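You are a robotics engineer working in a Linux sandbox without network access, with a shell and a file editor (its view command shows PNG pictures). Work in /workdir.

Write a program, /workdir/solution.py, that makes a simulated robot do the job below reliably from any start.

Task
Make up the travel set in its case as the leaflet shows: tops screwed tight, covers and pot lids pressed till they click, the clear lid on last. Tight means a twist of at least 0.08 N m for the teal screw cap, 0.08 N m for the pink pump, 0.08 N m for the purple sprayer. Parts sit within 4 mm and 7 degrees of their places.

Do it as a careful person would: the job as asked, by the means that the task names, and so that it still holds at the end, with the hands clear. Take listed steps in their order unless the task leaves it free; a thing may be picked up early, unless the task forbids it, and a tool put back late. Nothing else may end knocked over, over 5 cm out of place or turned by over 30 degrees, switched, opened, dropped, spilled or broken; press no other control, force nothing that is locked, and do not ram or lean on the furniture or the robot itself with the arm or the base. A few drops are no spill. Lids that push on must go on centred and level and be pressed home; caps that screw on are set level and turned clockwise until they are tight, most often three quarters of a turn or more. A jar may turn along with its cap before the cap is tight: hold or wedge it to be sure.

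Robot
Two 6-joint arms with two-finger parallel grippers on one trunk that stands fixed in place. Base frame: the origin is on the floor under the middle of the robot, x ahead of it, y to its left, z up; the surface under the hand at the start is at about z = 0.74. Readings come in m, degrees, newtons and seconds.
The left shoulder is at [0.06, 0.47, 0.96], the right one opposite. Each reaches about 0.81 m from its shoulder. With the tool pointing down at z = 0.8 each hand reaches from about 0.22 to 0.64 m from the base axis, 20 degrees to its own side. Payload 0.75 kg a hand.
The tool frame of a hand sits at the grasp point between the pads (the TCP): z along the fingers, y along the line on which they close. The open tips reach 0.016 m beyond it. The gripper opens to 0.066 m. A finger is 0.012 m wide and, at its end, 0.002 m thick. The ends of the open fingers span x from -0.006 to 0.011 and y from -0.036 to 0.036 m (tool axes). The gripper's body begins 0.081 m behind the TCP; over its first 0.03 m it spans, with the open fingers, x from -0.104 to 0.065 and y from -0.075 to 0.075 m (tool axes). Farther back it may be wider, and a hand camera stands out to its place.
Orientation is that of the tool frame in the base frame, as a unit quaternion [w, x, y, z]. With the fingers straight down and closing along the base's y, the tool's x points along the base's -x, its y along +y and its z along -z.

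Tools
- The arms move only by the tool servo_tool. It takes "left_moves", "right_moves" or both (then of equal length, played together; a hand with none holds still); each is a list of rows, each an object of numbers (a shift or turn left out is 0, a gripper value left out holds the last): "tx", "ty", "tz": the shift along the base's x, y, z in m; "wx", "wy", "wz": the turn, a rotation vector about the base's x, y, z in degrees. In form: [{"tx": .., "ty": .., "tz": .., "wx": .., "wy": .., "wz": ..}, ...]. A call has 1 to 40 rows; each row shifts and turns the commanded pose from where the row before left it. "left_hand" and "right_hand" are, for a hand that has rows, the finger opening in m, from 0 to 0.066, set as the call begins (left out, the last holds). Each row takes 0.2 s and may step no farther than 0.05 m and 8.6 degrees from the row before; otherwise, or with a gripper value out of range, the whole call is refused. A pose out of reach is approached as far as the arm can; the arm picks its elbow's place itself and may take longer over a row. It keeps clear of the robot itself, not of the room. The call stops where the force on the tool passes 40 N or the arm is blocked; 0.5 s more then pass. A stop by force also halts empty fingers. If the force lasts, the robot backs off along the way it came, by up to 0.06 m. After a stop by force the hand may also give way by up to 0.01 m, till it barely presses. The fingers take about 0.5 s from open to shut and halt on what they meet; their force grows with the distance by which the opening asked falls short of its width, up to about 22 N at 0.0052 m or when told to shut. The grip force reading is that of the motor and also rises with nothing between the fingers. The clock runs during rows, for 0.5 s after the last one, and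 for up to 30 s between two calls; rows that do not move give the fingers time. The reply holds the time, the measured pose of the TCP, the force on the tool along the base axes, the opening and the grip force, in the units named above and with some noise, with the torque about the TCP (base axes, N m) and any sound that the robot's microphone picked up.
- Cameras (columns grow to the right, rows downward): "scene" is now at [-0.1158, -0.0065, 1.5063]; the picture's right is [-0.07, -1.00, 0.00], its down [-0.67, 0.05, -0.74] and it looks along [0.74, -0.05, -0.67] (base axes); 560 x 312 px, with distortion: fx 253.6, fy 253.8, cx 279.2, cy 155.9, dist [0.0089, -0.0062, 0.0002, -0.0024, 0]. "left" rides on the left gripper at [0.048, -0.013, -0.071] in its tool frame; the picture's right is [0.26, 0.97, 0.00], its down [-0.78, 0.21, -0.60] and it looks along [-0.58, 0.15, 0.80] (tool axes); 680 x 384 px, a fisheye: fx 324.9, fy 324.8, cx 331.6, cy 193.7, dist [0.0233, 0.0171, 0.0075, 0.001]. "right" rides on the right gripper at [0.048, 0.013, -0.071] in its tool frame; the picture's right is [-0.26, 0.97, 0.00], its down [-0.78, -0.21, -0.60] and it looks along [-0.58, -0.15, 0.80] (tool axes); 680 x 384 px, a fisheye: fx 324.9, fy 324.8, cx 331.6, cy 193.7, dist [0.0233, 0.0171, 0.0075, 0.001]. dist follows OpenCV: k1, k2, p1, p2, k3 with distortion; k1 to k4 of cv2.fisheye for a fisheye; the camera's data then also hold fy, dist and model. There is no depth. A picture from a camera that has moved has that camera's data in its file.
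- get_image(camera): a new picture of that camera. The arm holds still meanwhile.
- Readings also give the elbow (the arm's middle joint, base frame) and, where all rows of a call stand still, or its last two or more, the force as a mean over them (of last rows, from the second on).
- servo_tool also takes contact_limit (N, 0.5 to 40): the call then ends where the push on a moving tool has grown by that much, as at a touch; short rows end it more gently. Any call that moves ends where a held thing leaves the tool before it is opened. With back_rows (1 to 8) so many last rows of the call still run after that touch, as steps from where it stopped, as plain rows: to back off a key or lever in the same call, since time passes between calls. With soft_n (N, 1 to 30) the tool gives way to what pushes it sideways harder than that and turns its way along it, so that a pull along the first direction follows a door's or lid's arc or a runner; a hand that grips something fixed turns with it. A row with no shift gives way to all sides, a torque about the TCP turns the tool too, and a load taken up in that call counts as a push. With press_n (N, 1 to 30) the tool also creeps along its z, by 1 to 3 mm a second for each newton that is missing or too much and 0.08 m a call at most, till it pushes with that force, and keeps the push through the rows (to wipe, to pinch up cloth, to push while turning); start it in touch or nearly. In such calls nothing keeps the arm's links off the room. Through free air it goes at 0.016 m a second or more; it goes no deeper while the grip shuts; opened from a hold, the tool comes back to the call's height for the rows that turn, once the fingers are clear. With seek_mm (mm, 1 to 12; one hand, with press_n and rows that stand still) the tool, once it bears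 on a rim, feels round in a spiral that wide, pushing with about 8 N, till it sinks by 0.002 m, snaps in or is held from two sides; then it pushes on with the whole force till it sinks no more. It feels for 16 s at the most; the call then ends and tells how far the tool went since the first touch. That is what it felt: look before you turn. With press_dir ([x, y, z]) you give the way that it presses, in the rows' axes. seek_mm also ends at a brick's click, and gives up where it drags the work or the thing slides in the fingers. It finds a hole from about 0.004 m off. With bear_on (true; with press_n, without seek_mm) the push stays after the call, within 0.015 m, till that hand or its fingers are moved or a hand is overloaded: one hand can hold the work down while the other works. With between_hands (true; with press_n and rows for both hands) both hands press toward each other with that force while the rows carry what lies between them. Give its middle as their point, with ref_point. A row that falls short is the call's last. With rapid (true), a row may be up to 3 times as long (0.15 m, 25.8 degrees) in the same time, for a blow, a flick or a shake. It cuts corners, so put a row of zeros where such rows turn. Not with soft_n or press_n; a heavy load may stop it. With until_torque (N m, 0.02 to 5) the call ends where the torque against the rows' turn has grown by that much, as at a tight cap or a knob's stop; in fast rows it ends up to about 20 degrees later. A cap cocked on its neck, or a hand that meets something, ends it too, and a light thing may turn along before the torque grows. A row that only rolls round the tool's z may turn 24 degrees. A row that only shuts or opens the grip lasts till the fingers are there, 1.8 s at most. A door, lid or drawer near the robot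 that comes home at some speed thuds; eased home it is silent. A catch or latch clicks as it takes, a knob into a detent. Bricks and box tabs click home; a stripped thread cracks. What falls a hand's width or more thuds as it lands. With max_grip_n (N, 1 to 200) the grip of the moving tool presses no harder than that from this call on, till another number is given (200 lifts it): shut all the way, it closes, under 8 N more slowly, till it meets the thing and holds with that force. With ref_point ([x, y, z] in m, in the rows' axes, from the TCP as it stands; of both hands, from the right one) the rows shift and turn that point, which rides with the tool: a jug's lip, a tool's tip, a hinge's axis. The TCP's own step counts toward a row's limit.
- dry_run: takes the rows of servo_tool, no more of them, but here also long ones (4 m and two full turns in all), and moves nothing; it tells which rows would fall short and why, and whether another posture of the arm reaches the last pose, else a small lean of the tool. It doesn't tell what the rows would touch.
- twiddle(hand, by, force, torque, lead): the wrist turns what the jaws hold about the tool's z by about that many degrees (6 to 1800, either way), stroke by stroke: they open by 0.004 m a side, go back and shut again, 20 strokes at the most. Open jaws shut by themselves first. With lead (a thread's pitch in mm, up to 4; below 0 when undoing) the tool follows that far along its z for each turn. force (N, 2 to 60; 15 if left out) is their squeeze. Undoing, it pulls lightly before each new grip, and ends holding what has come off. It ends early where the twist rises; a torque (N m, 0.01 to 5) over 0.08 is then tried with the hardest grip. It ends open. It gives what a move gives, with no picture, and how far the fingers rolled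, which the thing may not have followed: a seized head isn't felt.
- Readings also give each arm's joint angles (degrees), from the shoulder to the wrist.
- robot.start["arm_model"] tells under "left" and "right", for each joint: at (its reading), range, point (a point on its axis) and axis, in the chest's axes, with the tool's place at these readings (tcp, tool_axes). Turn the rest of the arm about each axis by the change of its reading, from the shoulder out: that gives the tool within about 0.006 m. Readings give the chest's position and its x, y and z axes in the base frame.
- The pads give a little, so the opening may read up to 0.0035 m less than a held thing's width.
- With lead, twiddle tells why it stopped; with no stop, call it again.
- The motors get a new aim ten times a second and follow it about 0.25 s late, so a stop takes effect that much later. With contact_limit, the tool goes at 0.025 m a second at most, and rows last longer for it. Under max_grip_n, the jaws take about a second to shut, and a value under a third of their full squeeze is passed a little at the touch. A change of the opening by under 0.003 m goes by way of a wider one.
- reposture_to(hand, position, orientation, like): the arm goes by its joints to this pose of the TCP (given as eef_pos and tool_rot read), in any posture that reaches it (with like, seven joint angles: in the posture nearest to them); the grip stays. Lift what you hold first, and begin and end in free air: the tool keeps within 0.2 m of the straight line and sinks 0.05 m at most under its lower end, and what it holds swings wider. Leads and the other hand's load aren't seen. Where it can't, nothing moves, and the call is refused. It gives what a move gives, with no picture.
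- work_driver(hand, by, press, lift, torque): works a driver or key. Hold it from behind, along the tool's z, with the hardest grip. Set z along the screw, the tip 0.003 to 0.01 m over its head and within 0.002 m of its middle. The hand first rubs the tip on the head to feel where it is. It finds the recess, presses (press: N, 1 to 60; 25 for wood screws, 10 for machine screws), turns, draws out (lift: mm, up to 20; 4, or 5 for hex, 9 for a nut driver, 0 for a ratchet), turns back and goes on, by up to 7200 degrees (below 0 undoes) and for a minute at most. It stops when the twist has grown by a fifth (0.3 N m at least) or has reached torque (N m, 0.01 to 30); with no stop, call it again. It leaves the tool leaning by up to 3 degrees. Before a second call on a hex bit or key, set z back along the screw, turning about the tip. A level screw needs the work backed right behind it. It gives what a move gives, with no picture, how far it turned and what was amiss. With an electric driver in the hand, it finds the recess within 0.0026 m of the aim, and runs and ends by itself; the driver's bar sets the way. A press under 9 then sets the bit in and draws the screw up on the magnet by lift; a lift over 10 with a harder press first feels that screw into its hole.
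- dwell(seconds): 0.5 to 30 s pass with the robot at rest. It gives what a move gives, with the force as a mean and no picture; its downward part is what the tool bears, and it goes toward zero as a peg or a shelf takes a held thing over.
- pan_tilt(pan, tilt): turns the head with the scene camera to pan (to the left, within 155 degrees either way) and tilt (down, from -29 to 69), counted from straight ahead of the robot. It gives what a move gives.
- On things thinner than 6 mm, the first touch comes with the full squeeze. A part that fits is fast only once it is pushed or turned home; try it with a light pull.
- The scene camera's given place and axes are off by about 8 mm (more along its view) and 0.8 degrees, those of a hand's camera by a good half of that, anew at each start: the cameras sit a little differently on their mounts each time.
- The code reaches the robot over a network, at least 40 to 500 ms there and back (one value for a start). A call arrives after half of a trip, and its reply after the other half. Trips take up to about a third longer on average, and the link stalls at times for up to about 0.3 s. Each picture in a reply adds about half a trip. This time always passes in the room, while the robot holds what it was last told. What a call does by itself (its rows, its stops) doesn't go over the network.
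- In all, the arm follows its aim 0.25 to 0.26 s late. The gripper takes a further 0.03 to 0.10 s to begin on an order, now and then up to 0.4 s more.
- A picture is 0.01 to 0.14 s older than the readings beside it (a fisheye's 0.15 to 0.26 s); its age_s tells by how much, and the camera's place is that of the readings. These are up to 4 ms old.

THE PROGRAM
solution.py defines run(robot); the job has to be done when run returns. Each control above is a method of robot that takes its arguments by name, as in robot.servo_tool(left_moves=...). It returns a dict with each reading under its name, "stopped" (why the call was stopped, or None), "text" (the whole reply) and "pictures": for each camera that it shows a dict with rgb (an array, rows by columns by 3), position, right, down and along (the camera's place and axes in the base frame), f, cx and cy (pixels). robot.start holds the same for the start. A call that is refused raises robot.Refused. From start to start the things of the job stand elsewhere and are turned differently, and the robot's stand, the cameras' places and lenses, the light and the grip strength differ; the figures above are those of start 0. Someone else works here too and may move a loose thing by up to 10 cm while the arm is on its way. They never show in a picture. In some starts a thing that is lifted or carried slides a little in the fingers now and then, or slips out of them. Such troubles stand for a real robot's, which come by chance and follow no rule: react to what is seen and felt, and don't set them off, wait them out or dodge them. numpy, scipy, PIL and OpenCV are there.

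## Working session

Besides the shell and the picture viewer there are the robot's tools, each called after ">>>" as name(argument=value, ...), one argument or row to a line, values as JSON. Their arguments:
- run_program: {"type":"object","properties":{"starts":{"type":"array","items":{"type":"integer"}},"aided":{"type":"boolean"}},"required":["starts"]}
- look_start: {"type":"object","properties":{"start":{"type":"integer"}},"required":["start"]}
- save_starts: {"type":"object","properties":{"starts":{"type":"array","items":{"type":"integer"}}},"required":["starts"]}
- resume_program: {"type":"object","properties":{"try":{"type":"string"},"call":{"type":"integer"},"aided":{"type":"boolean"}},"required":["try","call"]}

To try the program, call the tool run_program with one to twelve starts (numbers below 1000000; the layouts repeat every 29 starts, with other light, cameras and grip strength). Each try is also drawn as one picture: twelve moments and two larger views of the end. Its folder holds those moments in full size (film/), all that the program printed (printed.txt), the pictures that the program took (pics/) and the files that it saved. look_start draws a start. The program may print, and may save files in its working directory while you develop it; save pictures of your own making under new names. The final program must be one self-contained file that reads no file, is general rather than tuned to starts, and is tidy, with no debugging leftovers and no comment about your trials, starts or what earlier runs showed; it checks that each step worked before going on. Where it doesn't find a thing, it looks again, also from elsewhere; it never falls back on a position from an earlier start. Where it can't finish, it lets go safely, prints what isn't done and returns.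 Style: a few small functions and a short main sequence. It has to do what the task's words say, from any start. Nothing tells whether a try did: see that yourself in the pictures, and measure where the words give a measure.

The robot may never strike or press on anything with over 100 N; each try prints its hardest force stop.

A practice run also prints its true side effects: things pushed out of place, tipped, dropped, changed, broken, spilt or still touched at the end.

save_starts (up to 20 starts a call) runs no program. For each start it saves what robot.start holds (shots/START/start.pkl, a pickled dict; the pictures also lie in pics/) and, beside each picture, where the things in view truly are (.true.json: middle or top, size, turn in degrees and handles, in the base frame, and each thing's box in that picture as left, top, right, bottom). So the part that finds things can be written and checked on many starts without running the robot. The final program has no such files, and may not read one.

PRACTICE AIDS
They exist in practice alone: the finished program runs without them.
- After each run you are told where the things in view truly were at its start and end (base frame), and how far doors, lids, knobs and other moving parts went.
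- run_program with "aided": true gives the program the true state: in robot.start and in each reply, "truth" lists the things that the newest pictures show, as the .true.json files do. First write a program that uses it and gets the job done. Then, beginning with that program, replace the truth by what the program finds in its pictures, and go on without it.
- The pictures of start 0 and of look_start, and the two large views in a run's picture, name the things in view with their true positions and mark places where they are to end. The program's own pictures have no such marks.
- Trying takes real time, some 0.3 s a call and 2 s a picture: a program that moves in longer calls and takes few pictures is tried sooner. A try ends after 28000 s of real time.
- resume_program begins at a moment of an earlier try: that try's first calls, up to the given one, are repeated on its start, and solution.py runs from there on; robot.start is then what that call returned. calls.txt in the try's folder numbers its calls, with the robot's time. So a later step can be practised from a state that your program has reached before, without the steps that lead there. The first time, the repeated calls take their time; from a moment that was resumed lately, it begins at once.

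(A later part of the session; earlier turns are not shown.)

```bash
cd /workdir && dev/sm
```

```text
--- runs/051_start88
1296 sink False [1.3 -1.7 111.9 -0.4 -0.6 -0.4]
1309 sink False [1.7 -3.3 108 -1.2 -0.7 -0.2]
1356 PRINT The travel set is made up.
1360 end cpu 98
--- runs/051_start89
408 sink False [1.8 -1.1 13.6 -0.1 -0.3 0.1]
1103 PRINT A setback with the green pot: the green pot is not where it was.
1361 PRINT The travel set is made up.
1365 end cpu 71
--- runs/051_start90
1164 PRINT A setback with the yellow pot: stopped in row 9 (right hand): the held thing left the tool; the commanded pose is now the measured one.
1188 PRINT A setback with the yellow pot: the yellow pot is not where it was.
1476 PRINT The travel set is made up.
1481 end cpu 61
--- runs/051_start91
1260 PRINT The travel set is made up.
1263 end cpu 77
--- runs/051_start92
684 !! heard: thud | stopped in row 10 (right hand): the held thing left the tool; the commanded pose is now the measured one
690 PRINT A setback with the purple sprayer: stopped in row 10 (right hand): the held thing left the tool; the commanded pose is now the measured one.
769 PRINT A setback with the purple sprayer: the purple sprayer is not where it was.
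1015 PRINT A setback with the purple cover: the purple cover is not where it was.
1316 PRINT The travel set is made up.
1319 end cpu 90
--- runs/051_start94
997 OFFSEAT pink cover #115 1.00/16 [0.4 -0.5 -1.1 0.4 0.3 -0]
1373 PRINT The travel set is made up.
1376 end cpu 82
--- runs/051_start95
491 sink False [0.6 0.9 13.9 0.3 -0.8 -0.1]
1116 PRINT A setback with the pink cover: the hand has met something.
1387 sink False [0.9 0 7.9 -0.4 -0.3 0]
1637 PRINT The travel set is made up.
1642 end cpu 123
--- runs/051_start96
1249 PRINT The travel set is made up.
1252 end cpu 84
--- runs/051_start97
1368 PRINT The travel set is made up.
1372 end cpu 112
--- runs/051_start98
1331 sink False [0.4 0.3 12.2 0.2 0.2 0.3]
1362 sink False [0.9 0.4 12.3 0.5 1.4 0.1]
1387 sink False [1.1 0.2 13.8 1 0.2 0]
1652 PRINT The travel set is made up.
1656 end cpu 57
--- runs/051_start99
1116 sink False [0.5 -0.6 5.8 -0.2 -0.1 0.1]
1288 PRINT The travel set is made up.
1292 end cpu 53
--- runs/051_start112
1316 PRINT A setback with the yellow pot lid: the yellow pot lid is not where it was.
1532 PRINT The travel set is made up.
1536 end cpu 65
```

```bash
cd /workdir && wc -l src/*.py && cat src/10_geometry.py src/20_things.py src/30_arm.py
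```

```text
  104 src/10_geometry.py
  307 src/20_things.py
  207 src/30_arm.py
  225 src/40_view.py
  111 src/50_calibrate.py
  283 src/60_scene.py
  284 src/70_plan.py
  103 src/80_look.py
  287 src/85_work.py
   13 src/90_main.py
 1924 total
"""Makes up the travel set in its case, in the leaflet's order.

Lengths are in mm and angles in degrees; poses are 4x4 matrices. The arms' readings are
calibrated against the case first, so that cameras and fingers share one accurate frame.
"""
import itertools
import re
from contextlib import contextmanager, suppress
from copy import copy
from dataclasses import dataclass, replace
from functools import cached_property, lru_cache
from operator import itemgetter

import cv2
import numpy as np
from numpy.linalg import inv, norm
from scipy import ndimage
from scipy.sparse.csgraph import dijkstra
from scipy.spatial import ConvexHull
from scipy.spatial.transform import Rotation

first = itemgetter(0)


class Trouble(Exception):
    """A step did not work out."""


# ---------------------------------------------------------------- geometry

def pose(shift=(0, 0, 0), turn=(0, 0, 0)):
    matrix = np.eye(4)
    matrix[:3, :3] = cv2.Rodrigues(np.radians(np.array(turn, float)))[0]
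    matrix[:3, 3] = shift
    return matrix


def spin(angle):
    return pose(turn=(0, 0, angle))


def pitch(angle):
    return pose(turn=(0, angle, 0))


def rise(height):
    return pose((0, 0, height))


def twist(matrix):
    """Shift and rotation vector of a pose."""
    turn = cv2.Rodrigues(np.ascontiguousarray(matrix[:3, :3]))[0].ravel()
    return np.r_[matrix[:3, 3], np.degrees(turn)]


def nudged(matrix, change):
    """The pose shifted, and turned about its own origin, along the outer axes."""
    result = pose(matrix[:3, 3] + change[:3], change[3:6])
    result[:3, :3] = result[:3, :3] @ matrix[:3, :3]
    return result


def difference(goal, start):
    """The change that nudges start to goal."""
    return np.r_[goal[:3, 3] - start[:3, 3], twist(goal @ inv(start))[3:]]


def carry(matrix, points):
    return np.asarray(points) @ matrix[:3, :3].T + matrix[:3, 3]


def local(matrix, points):
    """The points as seen from the pose."""
    return (points - matrix[:3, 3]) @ matrix[:3, :3]


def unit(vectors):
    return vectors / (norm(vectors, axis=-1, keepdims=True) + 1e-12)


def heading(vector):
    return np.degrees(np.arctan2(vector[..., 1], vector[..., 0]))


def tilt(vector):
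    """Angle from straight up."""
    return np.degrees(np.arctan2(norm(vector[..., :2], axis=-1), vector[..., 2]))


def solve(residual, spread, start=None, scale=np.inf, rounds=4):
    """Robust Gauss-Newton with a prior of the given spread about zero.

    Returns the solution, its residuals and its information matrix."""
    prior = np.diag(1 / np.square(np.array(spread, float)))
    x = np.zeros(len(spread)) if start is None else start
    for _ in range(rounds):
        error = residual(x)
        slopes = np.array([(residual(x + step) - error) / 0.01 for step in np.eye(len(x)) * 0.01])
        weighted = slopes / (1 + (error / scale) ** 2)
        information = weighted @ slopes.T + prior
        x = x - np.linalg.solve(information, weighted @ error + prior @ x)
    return x, residual(x), information


# ---------------------------------------------------------------- shapes

TABLE, FELT, DECK = 740.0, 748.0, 780.0  # heights of the table, the board and the case's white top


def outline(half_x, half_y, radius=0, at=(0, 0, 0), step=3.0, inward=False):
    """Edges (rows of point, tangent, outward) round a level rectangle with rounded corners."""
    rows = []
    for quarter, signs in enumerate(((1, 1), (-1, 1), (-1, -1), (1, -1))):
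        corner = np.r_[np.multiply(signs, (half_x - radius, half_y - radius)), 0] + at
        side = 2 * ((half_y if quarter % 2 else half_x) - radius)
        arc, straight = (np.arange(0.5, round(n / step)) / max(1, round(n / step)) for n in (1.57 * radius, side))
        for turned, gone in [(t, 0) for t in arc] + [(1, t) for t in straight]:
            outward, tangent = spin(90 * (quarter + turned))[:3, :2].T
            rows.append((corner + radius * outward + gone * side * tangent, tangent, -outward if inward else outward))
    return np.array(rows)


def segment(start, end, outward, count):
    return np.array([(point, unit(np.subtract(end, start)), outward) for point in np.linspace(start, end, count)])


class Solid:
    """A convex body. Its shade is 1 if it is white, -1 if it is dark and 0 if it has its part's colour."""

    def __init__(self, points, shade=0):
        self.points, self.shade = np.array(points, float), shade
        self.hull = ConvexHull(self.points)
        planes = np.unique(self.hull.equations.round(4), axis=0)
        self.normals, self.offsets = planes[:, :3], planes[:, 3]
        self.low, self.high = self.points.min(axis=0), self.points.max(axis=0)
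        self.middle, self.radius = (self.low + self.high) / 2, norm(self.high - self.low) / 2

    def gap(self, points, far=20):
        """How near the nearest of the points comes."""
        near = points[np.all((points > self.low - far) & (points < self.high + far), axis=1)]
        return (near @ self.normals.T + self.offsets).max(axis=1).min(initial=far)

    def met(self, eye, points, margin):
        """At what share of their length the lines from the eye to the points enter the body (inf if never)."""
        lines, shares = points - eye, np.full(len(points), np.inf)
        near = norm(self.middle - eye) ** 2 - (unit(lines) @ (self.middle - eye)) ** 2 < (self.radius + 1) ** 2
        rates = lines[near] @ self.normals.T + 1e-12
        crossings = (margin - self.normals @ eye - self.offsets) / rates
        enter, leave = np.where(rates < 0, crossings, 0).max(axis=1), np.where(rates > 0, crossings, np.inf).min(axis=1)
        shares[near] = np.where(enter < leave, enter, np.inf)
        return shares

    def exits(self, points, ways):
        """How far on lines through the points leave the body (-inf if they miss it), and how squarely."""
        rates = ways @ self.normals.T + 1e-12
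        crossings = -(points @ self.normals.T + self.offsets) / rates
        enter, leave = np.where(rates < 0, crossings, -np.inf).max(axis=1), np.where(rates > 0, crossings, np.inf)
        face = np.arange(len(points)), leave.argmin(axis=1)
        return np.where(enter < leave[face], leave[face], -np.inf), rates[face]

    def contour(self, eye, step):
        """The edges that bound the body as the eye sees it."""
        rays = self.points - eye
        local = rays @ np.linalg.svd(unit(rays).mean(axis=0)[None])[2].T
        ring = self.points[cv2.convexHull((local[:, 1:] / local[:, :1]).astype(np.float32), returnPoints=False)[:, 0]]
        sides = np.roll(ring, -1, axis=0) - ring
        ends = np.cumsum(norm(sides, axis=1))
        stations = np.arange(step / 2, ends[-1], step)
        index = np.searchsorted(ends, stations)
        tangents = unit(sides[index])
        points = ring[index] + sides[index] + tangents * (stations - ends[index])[:, None]
        return np.stack([points, tangents, unit(points - points.mean(axis=0))], axis=1)

    def skin(self, step):
        """Points spread over the surface."""
        weights = np.array([(a, b, 24 - a - b) for a in range(25) for b in range(25 - a)]) / 24
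        points = np.concatenate(weights @ self.points[self.hull.simplices])
        points = points[np.argsort(-norm(points - points.mean(axis=0), axis=1))]
        return points[np.unique(np.floor(points / step), axis=0, return_index=True)[1]]


def ring(height, half_x, half_y, radius):
    angles = np.radians(np.add.outer((0, 90, 180, 270), np.linspace(0.01, 89.99, 10))).ravel()
    spokes = np.c_[np.cos(angles), np.sin(angles)]
    return np.c_[np.sign(spokes) * (half_x - radius, half_y - radius) + radius * spokes, np.full(40, height)]


def loft(*rings, shade=0):
    return Solid(np.concatenate([ring(*measures) for measures in rings]), shade)


def drum(radius, bottom, top, shade=0):
    return loft((bottom, radius, radius, radius), (top, radius, radius, radius), shade=shade)


def box(*spans):
    return Solid(list(itertools.product(*spans)))


def rims(half_x, half_y, height):
    """The bright beads round the clear lid."""
    return [Solid(carry(spin(90 * side) @ pose((out, 0, height), (90, 0, 0)), drum(1.2, 6 - half, half - 6).points[::4]), 1)
            for side, (out, half) in enumerate([(half_x, half_y), (half_y, half_x)] * 2)]


OPEN, PINCH = 66.0, np.array([3.5, 0, 9])  # the widest opening; the point of the tool that holds a part


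def hold_at(height, bearing, angle, back=0):
    """The tool's pose on a part, at that angle to the part's axis."""
    return rise(height) @ spin(bearing) @ pose((-back * np.sign(angle), 0, 0), (0, 180 - angle, 0)) @ pose(-PINCH)


@dataclass
class Grip:
    """Where a part can be gripped."""
    height: float
    width: float
    step: int = 15  # between the directions from which it can be
    back: float = 0  # how far off the axis, toward the hand
    cost: float = 0
    play: float = 12  # between the open fingers
    aside: float = 0  # how far off their middle the part is, till they shut

    @property
    def opening(self):
        return self.width + self.play + 2 * round(abs(self.aside))


@dataclass(eq=False)
class Kind:
    """A sort of part. Its frame has z along its axis, from the rim that it is set down with."""
    solids: list  # what shows of it
    grips: list
    lead: float  # from this height over its seat it must go straight down
    entry: float  # at this height the close fit begins
    slack: float = 0  # this much is left to be screwed or pressed
    period: int = 0  # the turn after which it is the same; 0 if it is round
    tilts: tuple = (0, 90, 180)  # at which it can rest
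    shell: list = None  # the room it takes up, if that is more than shows

    @property
    def bodies(self):
        return self.shell or self.solids

    @property
    def middle(self):
        return self.solids[0].middle

    @property
    def turned_over(self):
        return rise(self.solids[-1].high[2]) @ pitch(180)

    @cached_property
    def corners(self):
        return np.concatenate([solid.points for solid in self.bodies])

    @cached_property
    def skin(self):
        return np.concatenate([solid.skin(max(7, solid.radius / 6)) for solid in self.bodies])

    @cached_property
    def holds(self):
        """The ways to hold it: each a grip with those poses of the tool that come to the same."""
        ways = []
        for grip, angle in itertools.product(self.grips, range(-140, 141, 10)):
            period = self.period or grip.step
            hand = carry(hold_at(grip.height, 0, angle, grip.back), hand_points(grip.opening))
            if min(solid.gap(hand) for solid in self.bodies) > 3:
                ways += [(grip, [hold_at(grip.height, bearing, angle, grip.back) for bearing in range(start, 360, period)])
                         for start in range(0, period, grip.step)]
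        return [grip for grip, _ in ways], np.array([tools for _, tools in ways])

    def pinched(self, holds):
        """For any poses of the tool on it: how far it reaches toward either finger, and how well the fingertips meet it."""
        tips = np.array([(holds @ (x, 0, z, 1))[:, :3] for x, z in ((1.5, 14), (5.5, 14), (3.5, 10.5), (3.5, 7), (3.5, 4))])
        exits = np.array([[[solid.exits(tip, side * holds[:, :3, 1]) for tip in tips] for side in (1, -1)] for solid in self.bodies])
        reach, squareness = np.take_along_axis(exits, exits[None, :, :, :, :1].argmax(axis=1), 0)[0].clip(-99).transpose(2, 0, 1, 3)
        even = (np.ptp(reach[:, :3], axis=1) < 2.5).all(axis=0) & (reach[:, :3] > -99).all(axis=(0, 1))
        return *reach.max(axis=1), squareness[:, :3].mean(axis=1).min(axis=0) * even - 0.15 * np.mean(reach == -99, axis=(0, 1))

    def resting(self, spot, angle, yaw):
        """Its pose when it rests with its middle over the spot."""
        turned = spin(yaw) @ pitch(angle) @ pose(-self.middle)
        return pose(spot) @ rise(-carry(turned, self.corners)[:, 2].min()) @ turned


BOTTLE = Kind([loft((0, 16.6, 16.6, 5.4), (1.5, 17.4, 17.4, 6.2), (61.7, 17.4, 17.4, 6.2), (64.8, 16.4, 16.4, 6.7)),
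               drum(8.7, 64.8, 84)], [Grip(50, 35, 90), Grip(77, 17.5, 30, cost=8)], 26, 26, period=360, tilts=(0, 90))
CAP = Kind([drum(12.9, 0, 17.9)], [Grip(11, 26), Grip(5, 26, cost=5)], 15, 15, 6)
PUMP = Kind([drum(12.9, 0, 17.5), drum(9.6, 17.5, 24.3), drum(6.5, 30.5, 40.8, 1), drum(1.6, -47.8, 0, 1)],
            [Grip(10, 26), Grip(-14, 3.2, cost=5), Grip(-30, 3.2, cost=7)], 63, 15, 6, tilts=(88, 105))
PUMP.shell = PUMP.solids + [drum(6.5, 24.3, 30.5)]
COVER = Kind([loft((0, 12.85, 12.85, 12.85), (26, 12.85, 12.85, 12.85), (28, 11.5, 11.5, 11.5))], [Grip(17, 26)], 24, 7, 1.5)
POT = Kind([drum(19.6, 0, 30.5), drum(16.7, 30.5, 39.6)], [Grip(26.5, 39)], 14, 14)
POT_LID = Kind([drum(19.7, 0, 15.8)], [Grip(10.5, 39), Grip(4.5, 39, cost=5)], 9, 9, 1.5)
CLEAR_LID = Kind([loft((116.6, 33.8, 5.7, 3), (118.2, 34.8, 6.7, 3.8), (134.3, 34.8, 6.7, 3.8), (135.9, 33.8, 5.7, 3), shade=-1)]
                 + rims(88.5, 61.45, 114.3) + rims(88.5, 61.45, 3.3),
                 [Grip(128, 13.5, 180), Grip(128, 13.5, 180, back=22, cost=2)], 110, 16, period=180, tilts=(0,),
                 shell=[box((-90, 90), (-63, 63), (0, 116.5)), box((-35, 35), (-6.7, 6.7), (116.5, 136))])


@dataclass(eq=False)
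class Part:
    name: str
    colour: str
    kind: Kind
    seat: np.ndarray  # where it belongs, in the case's frame
    base: object = None  # the part that it goes on
    place: np.ndarray = None  # where it is, if that is known
    last_seen: np.ndarray = None
    failures: tuple = ()  # poses of the tool at which its handling went wrong
    turned: float = 0  # how far it has been screwed
    doubtful: bool = False
    seated: bool = False
    fast: bool = False  # screwed tight, clicked home or all the way down

    @property
    def middle(self):
        return carry(self.place, self.kind.middle)

    def lose(self):
        self.last_seen, self.place, self.seated, self.fast, self.turned = self.middle, None, False, False, 0

    @contextmanager
    def supposed_at(self, place):
        actual, self.place = self.place, place
        yield
        self.place = actual


def leaflet():
    """The parts in the order of the leaflet's steps. The bottles' labels face the pots."""
    square, circular = {"teal": 56, "pink": 0, "purple": -56}, {"yellow": 32, "green": -32}
    steps = [(colour, "bottle", BOTTLE, (27, y, -26)) for colour, y in square.items()]
    steps += [("teal", "screw cap", CAP, (27, 56, 43)), ("pink", "pump", PUMP, (27, 0, 43)), ("purple", "sprayer", PUMP, (27, -56, 43))]
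    steps += [(colour, "cover", COVER, (27, square[colour], 60.5)) for colour in ("pink", "purple")]
    steps += [(colour, "pot", POT, (-29, y, -14)) for colour, y in circular.items()]
    steps += [(colour, "pot lid", POT_LID, (-29, y, 17)) for colour, y in circular.items()]
    parts, topmost = [], {}
    for colour, name, kind, at in steps:
        topmost[colour] = Part(f"{colour} {name}", colour, kind, pose(at, (0, 0, 180)), topmost.get(colour))
        parts.append(topmost[colour])
    return parts + [Part("clear lid", "navy", CLEAR_LID, pose((0, 0, -16), (0, 0, 90)))]


# The case's frame: middle of its white top, x from the pots toward the bottles.
CASE_CUTOUTS = ([(18.05, 18.05, 6, (27, y, 0)) for y in (-56, 0, 56)]
                + [(3.7, 17.8, 0, (51.2, y, 0)) for y in (-56, 0, 56)]
                + [(20.2, 20.2, 20.2, (-29, y, 0)) for y in (-32, 32)]
                + [(7, 7, 0, (-29, y, 0)) for y in (-67.2, 67.2)])
CASE_EDGES = np.concatenate([outline(59.05, 86.05)] + [outline(*cutout, inward=True) for cutout in CASE_CUTOUTS])
CASE_BODIES = [box((-59, 59), (-86, 86), (-16, 0)), box((-65, 65), (-92, 92), (-32, -16))]
CASE_MARKS = {"teal": (51, 56), "pink": (51, 0), "purple": (51, -56), "yellow": (-29, 67), "green": (-29, -67)}

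# In the felt board's frame: its rack, the basket with its towel, and the wall.
BOARD_HALVES = (155, 380)
FIXTURES = [box((94, 126), (-335, -225), (0, 54)),
            Solid(loft((-8, 110, 79, 20), (83, 123, 92, 20), (135, 70, 25, 25)).points + (286.5, -520.5, 0)),
            box((-300, 600), (620, 900), (-8, 700))]

# The leaflet on its stand, from the middle of its lower edge.
SHEET_EDGES = outline(148.5, 210, at=(148.5, 0, 0), step=12) @ pitch(62.5)[:3, :3]
SHEET_BODY = Solid([(x, y, z) for x, z in ((0, 0), (137, 263), (193, 0)) for y in (-210, 210)])
TRUNK = box((-300, 130), (-560, 560), (0, 1000))


def both_fingers(points, opening):
    """Points of one finger, given from its tip's inner face, set on either side of the tool."""
    shifted = np.add(points, (0, opening / 2, 0))
    return [shifted, shifted * (1, -1, 1)]


def finger_edges(opening):
    edges = np.concatenate([segment((0, 0.08, 15.8), (7, 0.08, 15.75), (0, 0, 1), 8),
                            segment((-2.13, 0.28, 14), (-15.75, 3.98, -25), (-1, -1, 0), 20),
                            segment((8.88, 2.52, 14), (16.74, 19.52, -25), (1, 1, 0), 20)])
    edges[:, 0, 1] += opening / 2
    return np.concatenate([edges, edges * (1, -1, 1)])


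FINGER = np.array([(8.5, 0, 16), (8.5, 1.7, 16), (-1.5, 0, 16), (-1.5, 1.7, 16), (19.5, 5.3, -39), (19.5, 25.6, -39),
                   (-25.5, 6.3, -52), (-25.5, 25, -52), (-20, 8, -75), (-20, 27, -75), (18, 8, -75), (18, 28, -75)])


@lru_cache(maxsize=None)
def finger_corners(opening):
    """The fingers' corners, and their edges near the tips."""
    edges = [FINGER[:4] + share * (FINGER[4:8] - FINGER[:4]) for share in (0.05, 0.1, 0.16)]
    return np.concatenate(both_fingers(np.concatenate([FINGER, *edges]), opening))


def finger_pieces(opening):
    """The fingers as convex clouds of points, in the tool's frame."""
    wedge = np.concatenate([np.linspace(a, b, 5) for a, b in itertools.combinations(FINGER, 2)])
    circle = outline(10.5, 10.5, 10.5)[:, 0]
    knuckle = np.concatenate([np.c_[circle[:, 0] + 16.5, np.full(len(circle), y), circle[:, 1] - 50] for y in (5.8, 17, 28)])
    return both_fingers(wedge, opening) + both_fingers(knuckle, opening)


# The fingers' rail, the motor, the bracket beside it and the hand's camera.
HAND_BODY = np.concatenate([solid.skin(12) for solid in (
    box((-18, 18), (-75, 75), (-97, -72)), box((-37, 22), (-28, 28), (-235, -84)), box((-128, -35), (-25, 25), (-146, -95)),
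    Solid([(x, y, z) for x, z in ((20, -86), (20, -77), (50, -67), (65, -80), (56, -92)) for y in (-26, 26)]))])


@lru_cache(maxsize=None)
def hand_points(opening):
    return np.concatenate([HAND_BODY, finger_corners(opening)] + [Solid(piece).skin(8) for piece in finger_pieces(opening)])


# ---------------------------------------------------------------- the arms

ELBOW, FOREARM, HAND_LENGTH = np.array([59.55, 0, 300]), 300.0, 199.75
UPPER_ARM, ELBOW_OFFSET = norm(ELBOW), tilt(ELBOW)
REACH = 595
JOINT_LOW = np.array([-100, -60, 32, -130, 12, -168])
JOINT_HIGH = np.array([100, 69, 150, 130, 121, 168])
STIFFNESS = np.radians([43, 300, 300, 150, 150, 10.4])  # N m per degree
DOWN = pitch(180)


def hand_pose(place, bearing, lean=0, roll=0):
    """Fingers down, their tips then swung out by lean toward the bearing."""
    return pose(place, (0, 0, bearing)) @ pitch(180 - lean) @ spin(roll)


class Arm:
    """One arm with its camera. Joint angles and poses are true ones unless named as read."""

    def __init__(self, robot, side):
        self.robot, self.side = robot, side
        self.sense = -1 if side == "left" else 1
        start = robot.start
        self.shoulder = np.round(1000 * np.add(start["chest position"], start["arm_model"][side]["point"][1]))
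        self.base, self.offsets, self.balance = pose(self.shoulder), np.zeros(6), 1
        self.rest, self.clicked = hand_pose((300, self.shoulder[1], 1040), 0), False
        self.note(start)
        self.mount = inv(self.read_tool(self.reading)) @ camera_pose(start["pictures"][side])
        self.trail, self.goal, self.loaded = np.zeros(6), self.joints, self.joints
        self.aim = self.unchain(pose(self.chain(self.reading)[:3, 3] + (0, 0, 10)) @ DOWN)

    def chain(self, q):
        """The tool's pose from the shoulder."""
        elbow = spin(self.sense * q[0]) @ pitch(q[1]) @ pose(ELBOW, (0, q[2], 0))
        wrist = elbow @ pose((0, 0, FOREARM), (0, 0, self.sense * q[3])) @ pitch(q[4])
        return wrist @ pose((0, 0, HAND_LENGTH), (0, 0, self.sense * q[5]))

    def unchain(self, tools):
        """Joint angles for one or more poses from the shoulder. If that is too far, the elbow still stays a little bent."""
        wrist = tools[..., :3, 3] - HAND_LENGTH * tools[..., :3, 2]
        span = np.clip(norm(wrist, axis=-1), 10, REACH + 5)
        lift = np.degrees(np.arccos((UPPER_ARM ** 2 + span ** 2 - FOREARM ** 2) / (2 * UPPER_ARM * span)))
        bend = np.degrees(np.arccos((span ** 2 - UPPER_ARM ** 2 - FOREARM ** 2) / (2 * UPPER_ARM * FOREARM)))
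        upper, lower = tilt(wrist) - lift - ELBOW_OFFSET, bend + ELBOW_OFFSET
        forearm = Rotation.from_euler("ZY", np.stack([heading(wrist), upper + lower], axis=-1), degrees=True)
        rest = forearm.inv().as_matrix() @ tools[..., :3, :3]
        return np.stack([self.sense * heading(wrist), upper, lower, self.sense * heading(rest[..., 2]),
                         tilt(rest[..., 2]), self.sense * heading(rest[..., 2, :] * (-1, 1, 1))], axis=-1)

    def tool_at(self, q):
        return self.base @ self.chain(q)

    def joints_for(self, tool):
        return self.unchain(inv(self.base) @ tool)

    def read_tool(self, reading):
        return pose(self.shoulder) @ self.chain(reading)

    @property
    def joints(self):
        return self.reading + self.offsets

    @property
    def tool(self):
        return self.tool_at(self.joints)

    @staticmethod
    def sag(q):
        """How far the aim has to lead each joint to bear the arm's weight."""
        upper, lower = np.sin(np.radians([q[1] + ELBOW_OFFSET, q[1] + q[2]]))
        return np.array([0, -1.11 * upper - 0.75 * lower, -0.52 * lower, 0, 0, 0])

    def friction(self, q):
        """How far each joint trails its aim when it moves."""
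        return np.array([0.25, 0.17 + 0.39 * abs(self.sag(q)[1]), 0.37, 0.08, 0.08, 0.38])

    def jacobian(self, q, point=(0, 0, 0)):
        """Shift and turn of a point of the tool (columns) for a degree of each joint (rows)."""
        here = self.tool_at(q) @ pose(point)
        return np.array([difference(self.tool_at(q + step) @ pose(point), here) for step in np.eye(6) / 100]) * 100

    def note(self, reply):
        rounded, place = np.delete(reply[self.side + "_joint angles"], 2), 1000 * np.array(reply[self.side + "_eef_pos"])
        self.reading = rounded + solve(lambda x: (self.read_tool(rounded + x)[:3, 3] - place) / 0.1, [0.03] * 6, rounds=1)[0]
        self.opening = 1000 * reply[self.side + "_grip_width"]
        self.clicked |= bool(re.search(r"heard:.*(snap|click)", reply["text"]))
        self.stopped = reply["stopped"] or ""

    def rows_to(self, aim, pace):
        """Rows that take the aim there along a straight line of the joints."""
        count = 1
        while True:
            tools = [self.read_tool(q) for q in np.linspace(self.aim, aim, count + 1)]
            steps = np.array([difference(b, a) for a, b in zip(tools, tools[1:])])
            excess = max(norm(steps[:, :3], axis=1).max() / pace, norm(steps[:, 3:], axis=1).max() / 8.4)
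            if excess <= 1:
                self.aim = aim
                return list(steps / [1000, 1000, 1000, 1, 1, 1])
            count = max(count + 1, int(count * excess))

    def drive(self, aims=(), pace=48, opening=None, rest=0, **options):
        """Runs through the aims at so many mm a row, then stands still for so many rows."""
        steps = [step for aim in aims for step in self.rows_to(aim, pace)] + [np.zeros(6)] * rest
        rows = [dict(zip(("tx", "ty", "tz", "wx", "wy", "wz"), map(float, step))) for step in steps]
        if opening is not None:
            options[self.side + "_hand"] = min(opening, OPEN) / 1000
        for start in range(0, len(rows), 40):
            try:
                self.note(self.robot.servo_tool(**{self.side + "_moves": rows[start:start + 40]}, **options))
            except self.robot.Refused as refusal:
                self.stopped = f"a move was refused: {refusal}"
            if self.stopped:
                self.aim, self.trail = self.reading + 0.8 * self.sag(self.joints), np.zeros(6)
                self.goal = self.loaded = self.joints
                if "until_torque" not in options:
                    raise Trouble(self.stopped)
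                return

    def move(self, *path, push=0, **options):
        """Goes through the joint angles, leading each by what weight, friction and a push downward take."""
        aims = []
        for q in np.clip(path, JOINT_LOW - (20, 20, 20, 40, 20, 3), JOINT_HIGH + (20, 1.5, 20, 40, 2, 3)):
            loaded = q - push * np.degrees(self.jacobian(q)[:, 2]) / 1000 / STIFFNESS if push else q
            self.trail = np.clip(self.trail + 8 * (loaded - self.loaded), -1, 1)
            self.goal, self.loaded = q, loaded
            aims.append(loaded - self.offsets + self.sag(q) + self.friction(q) * self.trail)
        self.drive(aims, **options)

    def line(self, start, end, step=20):
        change = difference(end, start)
        count = int(max(norm(change[:3]) / step, norm(change[3:]) / 7)) + 1
        return [self.joints_for(nudged(start, change * (k + 1) / count)) for k in range(count)]

    def glide(self, tool, step=12, **options):
        """Goes straight to a pose."""
        self.move(*self.line(self.tool_at(self.goal), tool, step), **options)

    def reach(self, tool, **options):
        """Glides to a pose in free air."""
        self.glide(tool, **options)
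        if norm(difference(self.tool, tool)[:3]) > 11:
            raise Trouble("the hand has met something")

    def lowered(self, depth):
        """The pose last asked for, but this far under where the tool is."""
        tool = self.tool_at(self.goal)
        return rise(self.tool[2, 3] - depth - tool[2, 3]) @ tool

    def open(self, opening):
        for rest in (1, 4):
            if self.opening < min(opening, OPEN) - 2:
                self.drive(rest=rest, opening=opening)

    def shut_on(self, width, force=200):
        """Tells whether the fingers have met something of about that width."""
        for rest in (1, 4):
            self.drive(rest=rest, opening=0, max_grip_n=force)
            if abs(self.opening + 1.5 - width) < min(4, 0.45 * width):
                return True
        return False

    def wrist_step(self, point, shift):
        """The turn of the wrist that shifts a point of the tool sideways. The wrist has the least friction."""
        slopes = self.jacobian(self.goal, point)[3:] * (1, 1, 0.3, 0.3, 0.3, 1)
        return np.r_[0, 0, 0, np.linalg.lstsq(slopes.T, np.r_[shift[:2], 0, 0, 0, 0])[0]]

    def settle(self, tool, point, tolerance):
        """Brings a point of the tool to its place, but does not force it. A wag of the hand frees the joints."""
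        for wag in (1.5, -1.5, 1.5, -1.5, 1.5):
            error, goal = carry(tool, point) - carry(self.tool, point), self.tool_at(self.goal)
            if norm(np.minimum(carry(goal, point) + 0.8 * error - carry(tool, point), (np.inf, np.inf, 0))) > 8:
                break
            if norm(error) > 2.8 or error[2] < -1.5:
                self.glide(pose(0.8 * error) @ goal)
            elif norm(error[:2]) > tolerance:
                self.trail[:3] = 0
                q = self.goal + self.wrist_step(point, 0.6 * error)
                self.move(q + (0, 0, 0, 0, 0, wag), q)

    def reckon_aim(self):
        """The robot does not tell its aim, and stops change it: in free air it follows from the readings."""
        error = difference(self.chain(self.reading + self.sag(self.joints) + self.friction(self.joints) * self.trail),
                           self.chain(self.aim))
        trust = np.clip(max(norm(error[:3]) / 6, norm(error[3:]) / 2), 0.4, 1)
        change = self.unchain(nudged(self.chain(self.aim), trust * error)) - self.aim
        self.aim, self.goal, self.loaded = self.aim + change, self.goal + change, self.loaded + change

    def raised(self, tool, height):
        """The pose so much higher, drawn in as far as the arm's reach demands."""
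        wrist = carry(rise(height) @ tool, (0, 0, -HAND_LENGTH)) - self.base[:3, 3]
        spare = np.sqrt(max(REACH ** 2 - wrist[2] ** 2, 0)) - norm(wrist[:2])
        return pose(min(spare, 0) * unit(wrist * (1, 1, 0))) @ rise(height) @ tool

    def strain(self, tools):
        """How awkward one or more poses are for the arm; inf if out of its range."""
        q = self.joints_for(tools)
        excess = [(58 - q[..., 2]) / 10, (28 - q[..., 4]) / 8, (abs(q[..., 3]) - 70) / 30, (abs(q[..., 5]) - 120) / 50]
        return np.where(np.all((q > JOINT_LOW) & (q < JOINT_HIGH), axis=-1), np.maximum(excess, 0).sum(axis=0), np.inf)

    def look(self):
        picture = self.robot.get_image(camera=self.side)["pictures"][self.side]
        view = View(picture, self.tool @ self.mount, self.balance)
        for piece in finger_pieces(self.opening):
            view.hidden |= view.cover(carry(self.tool, piece), 2)
        return view
```

```bash
cd /workdir && cat src/40_view.py src/50_calibrate.py
```

```text
# ---------------------------------------------------------------- pictures

def camera_pose(picture):
    u, _, v = np.linalg.svd(np.c_[picture["right"], picture["down"], picture["along"]])
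    matrix = pose(1000 * np.array(picture["position"]))
    matrix[:3, :3] = u @ v
    return matrix


def sample(image, pixels):
    return cv2.remap(image, pixels.astype(np.float32), None, cv2.INTER_LINEAR, borderMode=cv2.BORDER_REPLICATE)


def grown(mask, pixels):
    disc = cv2.getStructuringElement(cv2.MORPH_ELLIPSE, (2 * pixels + 1,) * 2)
    return cv2.dilate(mask.astype(np.uint8), disc) > 0


# Each colour's hue between the hues at which it has faded out, and its least saturation.
HUES = {"navy": (170, 224, 278, 0.13), "teal": (120, 180, 214, 0.13), "pink": (268, 336, 392, 0.085),
        "purple": (225, 256, 320, 0.1), "yellow": (36, 47, 100, 0.2), "green": (55, 104, 165, 0.13)}


class View:
    """A picture with its camera's pose and the pixels that are of no use."""

    def __init__(self, picture, camera, balance=1):
        self.raw, self.balance = np.asarray(picture["rgb"], np.uint8), balance
        self.camera, self.eye = camera, camera[:3, 3]
        self.fisheye = picture["model"] == "fisheye"
        self.focal = np.array([picture["f"], picture["fy"]])
        self.centre = np.array([picture["cx"], picture["cy"]]) - 0.5
        self.distortion = np.array(picture["dist"], float)
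        rows, columns = np.indices(self.raw.shape[:2])
        self.hidden = np.hypot(columns - self.centre[0], rows - self.centre[1]) > 1.11 * self.focal[0]
        self.hidden[:2] = self.hidden[-2:] = self.hidden[:, :2] = self.hidden[:, -2:] = True

    def project(self, points):
        local = (points - self.eye) @ self.camera[:3, :3]
        radius, k = norm(local[..., :2], axis=-1) + 1e-9, self.distortion
        if self.fisheye:
            a = np.arctan2(radius, local[..., 2])
            bent = a * (1 + a * a * (k[0] + a * a * (k[1] + a * a * (k[2] + a * a * k[3]))))
        else:
            a = np.minimum(radius / np.maximum(local[..., 2], 1), 2)
            bent = a * (1 + a * a * (k[0] + a * a * k[1]))
        return local[..., :2] * (bent / radius)[..., None] * self.focal + self.centre

    def rays(self, pixels):
        lens = cv2.fisheye if self.fisheye else cv2
        flat = ((np.reshape(pixels, (-1, 1, 2)) - self.centre) / self.focal).astype(float)
        flat = lens.undistortPoints(flat, np.eye(3), self.distortion)[:, 0]
        return unit(np.c_[flat, np.ones(len(flat))]) @ self.camera[:3, :3].T

    def on_level(self, pixels, height):
        rays = self.rays(pixels)
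        return self.eye + rays * (height - self.eye[2]) / np.minimum(rays[:, 2:], -1e-3)

    def cover(self, points, margin=0):
        """The pixels that a convex thing takes up."""
        mask = np.zeros(self.hidden.shape, np.uint8)
        corners = np.clip(self.project(points), -2000, 2000) * 16
        cv2.fillConvexPoly(mask, cv2.convexHull(corners.astype(np.int32)), 1, shift=4)
        return grown(mask, margin)

    def first_met(self, points, bodies):
        """At what share of their length the lines of sight to the points meet the first of the bodies (inf if never)."""
        shares, rays = np.full(len(points), np.inf), unit(points - self.eye)
        for place, solid in bodies:
            middle = carry(place, solid.middle) - self.eye
            if middle @ middle - (rays @ middle).max(initial=0) ** 2 < solid.radius ** 2:
                shares = np.minimum(shares, solid.met(local(place, self.eye), local(place, points), 0.5))
        return shares

    def shows(self, pixels):
        index = np.clip(np.round(pixels), 0, np.array(self.hidden.shape[::-1]) - 1).astype(int)
        return ~self.hidden[index[..., 1], index[..., 0]]

    @property
    def rgb(self):
        return self.raw * np.float32(self.balance)

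    @property
    @lru_cache(maxsize=6)
    def whiteness(self):
        return np.minimum.reduce(cv2.split(self.rgb))

    @property
    @lru_cache(maxsize=6)
    def brightness(self):
        return np.maximum.reduce(cv2.split(self.rgb))

    @lru_cache(maxsize=4)
    def tint(self, colour):
        """How much of the colour each pixel has."""
        low, hue, high = np.radians(HUES[colour][:3])
        shares = [np.sin(np.radians([0, 120, 240]) - end) / np.sin(hue - end) for end in (low, high)]
        return np.minimum(*cv2.split(cv2.transform(self.rgb, np.array(shares)))).clip(0)

    @lru_cache(maxsize=6)
    def purity(self, colour):
        """The tint with light and shade somewhat evened out."""
        return 120 * self.tint(colour) / (self.brightness + 60)

    def saturation(self, colour, points):
        pixels = self.project(points)[None]
        return sample(self.tint(colour), pixels)[0] / (sample(self.brightness, pixels)[0] + 5)

    def patches(self, colour):
        if colour == "navy":  # walls and table have its hue, but are not darker than what is round them
            around = cv2.morphologyEx(self.whiteness, cv2.MORPH_CLOSE, np.ones((71, 71)))
            return (self.tint(colour) > HUES[colour][3] * self.brightness) & (self.whiteness < 0.75 * around)
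        smooth = [cv2.GaussianBlur(image, (0, 0), 0.8) for image in (self.tint(colour), self.brightness)]
        return smooth[0] > HUES[colour][3] * (smooth[1] + 25)

    def contours(self, place, solids):
        """For each solid, those of its bounding edges that none of the others crosses."""
        eye = carry(inv(place), self.eye)
        for solid in solids:
            edges = solid.contour(eye, max(1.2, solid.radius / 20))
            for other in solids:
                edges = edges if other is solid else edges[np.isinf(other.met(eye, edges[:, 0], 0.7))]
            yield solid, edges

    def edge_pixels(self, place, edges):
        """Where edges (rows of point, tangent, outward) show, with their outward normals."""
        pixels, ahead, outside = (self.project(carry(place, edges[:, 0] + 0.1 * step))
                                  for step in (0, edges[:, 1], edges[:, 2]))
        normals = unit((ahead - pixels)[:, ::-1] * [1, -1])
        return pixels, normals * np.sign(np.sum((outside - pixels) * normals, axis=1))[:, None]

    def match(self, place, edges, image, reach, least, zoom=1):
        """Pairs each edge point with the nearest steep outward fall of the image. So many pixels as zoom count as one."""
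        (pixels, normals), reach = self.edge_pixels(place, edges), reach * zoom
        if not len(edges):
            return Matches(self, edges[:, 0], pixels, normals, 0)
        steps = np.arange(-reach - 2, reach + 2.1, 0.5)
        lines = pixels[:, None] + normals[:, None] * steps[:, None]
        along = normals[:, None, ::-1] * [1, -1]
        profile = sum(sample(image, lines + k * along) for k in (-1, 0, 1)) / 3
        fall = -2 * ndimage.gaussian_filter1d(profile, 1.5, axis=1, order=1)
        fall = fall if fall.ndim == 2 else norm(fall, axis=2)
        before, here, after, steps = fall[:, 3:-5], fall[:, 4:-4], fall[:, 5:-3], steps[4:-4]
        merit = here * (here >= before) * (here > after) * (here > least) * np.exp(-0.5 * (steps / reach) ** 2)
        merit *= self.shows(lines[:, 4:-4])
        best = np.arange(len(pixels)), merit.argmax(axis=1)
        bow = np.minimum(before[best] - 2 * here[best] + after[best], -1e-6)
        found = pixels + normals * (steps[best[1]] + 0.25 * (before[best] - after[best]) / bow)[:, None]
        shown = self.shows(pixels)
        good = shown & (merit[best] > 0)
        return Matches(self, edges[good, 0], found[good], normals[good] / zoom, int(shown.sum()))


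@dataclass
class Matches:
    view: View
    points: np.ndarray
    pixels: np.ndarray
    normals: np.ndarray
    sought: int

    def errors(self, place):
        return np.sum((self.view.project(carry(place, self.points)) - self.pixels) * self.normals, axis=1)


@dataclass
class Fit:
    place: np.ndarray
    sought: int  # edge points that should show
    count: int  # those that agree
    information: np.ndarray

    @property
    def share(self):
        return self.count / max(1, self.sought)


def fit_edges(find_matches, guess, spread, reaches, pivot=None, bleed=0.15):
    """Moves a pose about a pivot till its edges lie on those in the pictures, searching ever more narrowly."""
    pivot = pose(guess[:3, 3]) if pivot is None else pivot
    offset = inv(pivot) @ guess
    change = np.zeros(7)  # the last entry: how far all edges bleed outward, in pixels

    def moved(x):
        return pivot @ pose(x[:3], x[3:6]) @ offset

    def residual(x):
        place = moved(x)
        return np.concatenate([group.errors(place) for group in groups] + [[]]) + x[6]

    for reach in reaches:
        groups = [group for group in find_matches(moved(change), reach) if group.sought]
        change, errors, information = solve(residual, np.r_[spread, bleed], change, max(0.4, reach / 4), 3)
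    count = int(np.sum(np.abs(errors) < max(0.9, 0.45 * reaches[-1])))
    return Fit(moved(change), sum(group.sought for group in groups), count, information[:6, :6])


def surest(attempt):
    """The fit of a narrow search, unless that is poor and a wider one convinces."""
    best = attempt((4, 3, 3))
    for reaches in ((9, 5, 3, 3), (18, 10, 6, 3, 3)):
        if best.share < 0.9 and (wider := attempt(reaches)).share > max(0.75, best.share):
            best = wider
    return best


def rough_fit(view, guess, edges, image, reach):
    """Slides, turns and scales the edges' picture to where it fits best; gives that pose."""
    slope = np.stack(np.gradient(cv2.GaussianBlur(image, (0, 0), 2.5))[::-1], axis=-1)
    slope *= (~view.hidden / (norm(slope, axis=2) + 4))[..., None]
    pixels, normals = view.edge_pixels(guess, edges)
    middle, limit = pixels.mean(axis=0), np.array(image.shape[::-1]) - 1
    shifts = np.mgrid[-reach:reach + 1:3, -reach:reach + 1:3].reshape(2, -1).T
    trials = []
    for angle, size in itertools.product((-6, -3, 0, 3, 6), (0.92, 0.96, 1, 1.04, 1.08)):
        shape = (pixels - middle) @ spin(angle)[:2, :2] * size + middle
        index = np.clip(np.round(shape).astype(int) + shifts[:, None], 0, limit)
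        scores = -np.einsum("spk,pk->s", slope[index[..., 1], index[..., 0]], normals)
        trials.append((scores.max(), shape + shifts[scores.argmax()]))
    best = max(trials, key=first)[1]
    change = solve(lambda x: (view.project(carry(nudged(guess, x), edges[:, 0])) - best).ravel() / 10,
                   (30, 30, 30, 3, 3, 3))[0]
    return nudged(guess, change)


# ---------------------------------------------------------------- the case and the calibration

def spot_case(view):
    """The case's rough pose and how well it matches, from a plan view of the picture."""
    cell = 4
    grid = np.mgrid[150:900:cell, -600:700:cell, DECK:DECK + 1].squeeze().transpose(1, 2, 0)
    plan = sample(view.whiteness, view.project(grid))
    trials = []
    for angle in range(0, 360, 5):
        template = np.zeros((57, 57), np.float32)
        for shape, shade in [((59, 86), 1.0)] + [(cutout, 0.3) for cutout in CASE_CUTOUTS]:
            corners = carry(spin(angle), outline(*shape)[:, 0])[:, 1::-1] / cell + 28
            cv2.fillConvexPoly(template, np.round(corners * 16).astype(np.int32), shade, shift=4)
        _, score, _, (column, row) = cv2.minMaxLoc(cv2.matchTemplate(plan, template, cv2.TM_CCOEFF_NORMED))
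        trials.append((score, pose(grid[row + 28, column + 28], (0, 0, angle))))
    return max(trials, key=first)


def colour_balance(views, case):
    """Gains that give the felt in front of the case its known colour."""
    felt = carry(case, np.mgrid[-180:-90:10, -200:200:10, FELT - DECK:FELT - DECK + 1].reshape(3, -1).T)
    colours = np.concatenate([sample(view.rgb, view.project(felt)[None])[0, view.shows(view.project(felt))] for view in views])
    return np.array([1.03, 1, 0.94]) / np.median((colours + 1) / (colours[:, 1:2] + 1), axis=0)


def whitening(fit, noise):
    return np.linalg.cholesky(inv(inv(fit.information) + np.diag(np.square(noise)))).T


class Calibration:
    """Finds an arm's joint offsets, the pose of its base and that of its camera on the hand."""

    SPREAD = (1, 0.5, 0.6, 2, 2, 2) + (15, 15, 1.5, 0.3, 0.3, 1) + (4, 4, 4, 0.5, 0.5, 0.5)

    def __init__(self, arm, scene):
        self.arm, self.scene, self.case, self.given_mount = arm, scene, scene.case, arm.mount
        self.values, self.sightings, self.fingers = np.zeros(18), [], None
        self.views, self.readings = [], []

    def unpack(self, x):
        return x[:6], nudged(pose(self.arm.shoulder), x[6:12]), nudged(self.given_mount, x[12:])

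    def residual(self, x):
        offsets, base, mount = self.unpack(x)
        errors = [weights @ difference(base @ self.arm.chain(reading + offsets) @ mount @ seen, self.case)
                  for reading, seen, weights in self.sightings]
        if self.fingers:
            seen, weights = self.fingers
            errors.append(weights @ twist(mount @ seen))
        return np.concatenate(errors)

    def update(self):
        self.values = solve(self.residual, self.SPREAD, self.values, scale=4)[0]
        self.arm.offsets, self.arm.base, self.arm.mount = self.unpack(self.values)
        for view, reading in zip(self.views, self.readings):
            view.camera[:] = self.arm.tool_at(reading + self.arm.offsets) @ self.arm.mount

    def sight_case(self, search=0):
        """Takes a picture and uses it if the case shows within so many pixels of where it is expected."""
        view = self.arm.look()
        view.hidden = grown(view.hidden, 8 if search else 0)
        self.views.append(view)
        self.readings.append(self.arm.reading)
        guess = rough_fit(view, self.case, CASE_EDGES[::3], view.whiteness, search) if search else self.case
        fit = self.scene.fit_case(view, guess, (20, 20, 20, 5, 5, 5), (6, 4, 3, 2, 1.5))
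        if fit.share > 0.6 and fit.count > 180:
            weights = whitening(fit, (0.2, 0.2, 0.25, 0.07, 0.07, 0.07))
            self.sightings.append((self.arm.reading, inv(view.camera) @ fit.place, weights))
            self.update()

    def sight_fingers(self):
        """In the mean of the pictures the room blurs away and the fingers stay."""
        darkness = -sum(view.rgb.mean(axis=2) for view in self.views) / len(self.views)
        view, edges = View(self.arm.robot.start["pictures"][self.arm.side], self.arm.mount), finger_edges(OPEN)
        fit = fit_edges(lambda place, reach: [view.match(place, edges, darkness, reach, 3)],
                        np.eye(4), (1.5, 1.5, 1.5, 0.5, 0.5, 3), (14, 8, 4, 2))
        if fit.share > 0.6:
            self.fingers = inv(view.camera) @ fit.place, whitening(fit, (0.15, 0.15, 0.2, 0.05, 0.05, 0.05))
            self.update()


def viewpoint(arm, target, distance, swing, lean, roll):
    """Joint angles that show the target just beyond the fingertips, or None if there are none."""
    bearing = heading(target - arm.shoulder) + swing
    for more in range(0, 50, 4):
        tool = hand_pose((0, 0, 0), bearing, lean + more, roll)
        tool[:3, 3] = target - tool[:3, :3] @ (arm.mount[:3, 3] + distance * unit(np.array([-0.3, -0.12 * arm.sense, 1])))
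        q = arm.joints_for(tool)
        if np.all((q > JOINT_LOW) & (q < JOINT_HIGH)):
            return q
    return None


def calibrate(arm, scene):
    calibration, case = Calibration(arm, scene), scene.case
    for distance, swing, lean, roll in ((270, 0, 0, 0), (290, -55, 28, 0), (340, 0, 35, 15), (290, 55, 28, 0),
                                        (255, 40, 15, 110), (270, -10, 35, 120), (290, 0, 10, 10),
                                        (270, -10, 30, -90), (255, -30, 5, -120)):
        q = viewpoint(arm, case[:3, 3], distance, arm.sense * swing, lean, arm.sense * roll)
        if q is not None:
            arm.move(q, opening=OPEN, rest=2)
            calibration.sight_case(66 if len(calibration.sightings) < 3 else 24)
    if len(calibration.sightings) < 5:
        raise Trouble(f"the {arm.side} camera does not make out the case")
    calibration.sight_fingers()
    arm.balance = colour_balance(calibration.views, case)
    for view in calibration.views:
        view.balance = arm.balance
    return calibration
```

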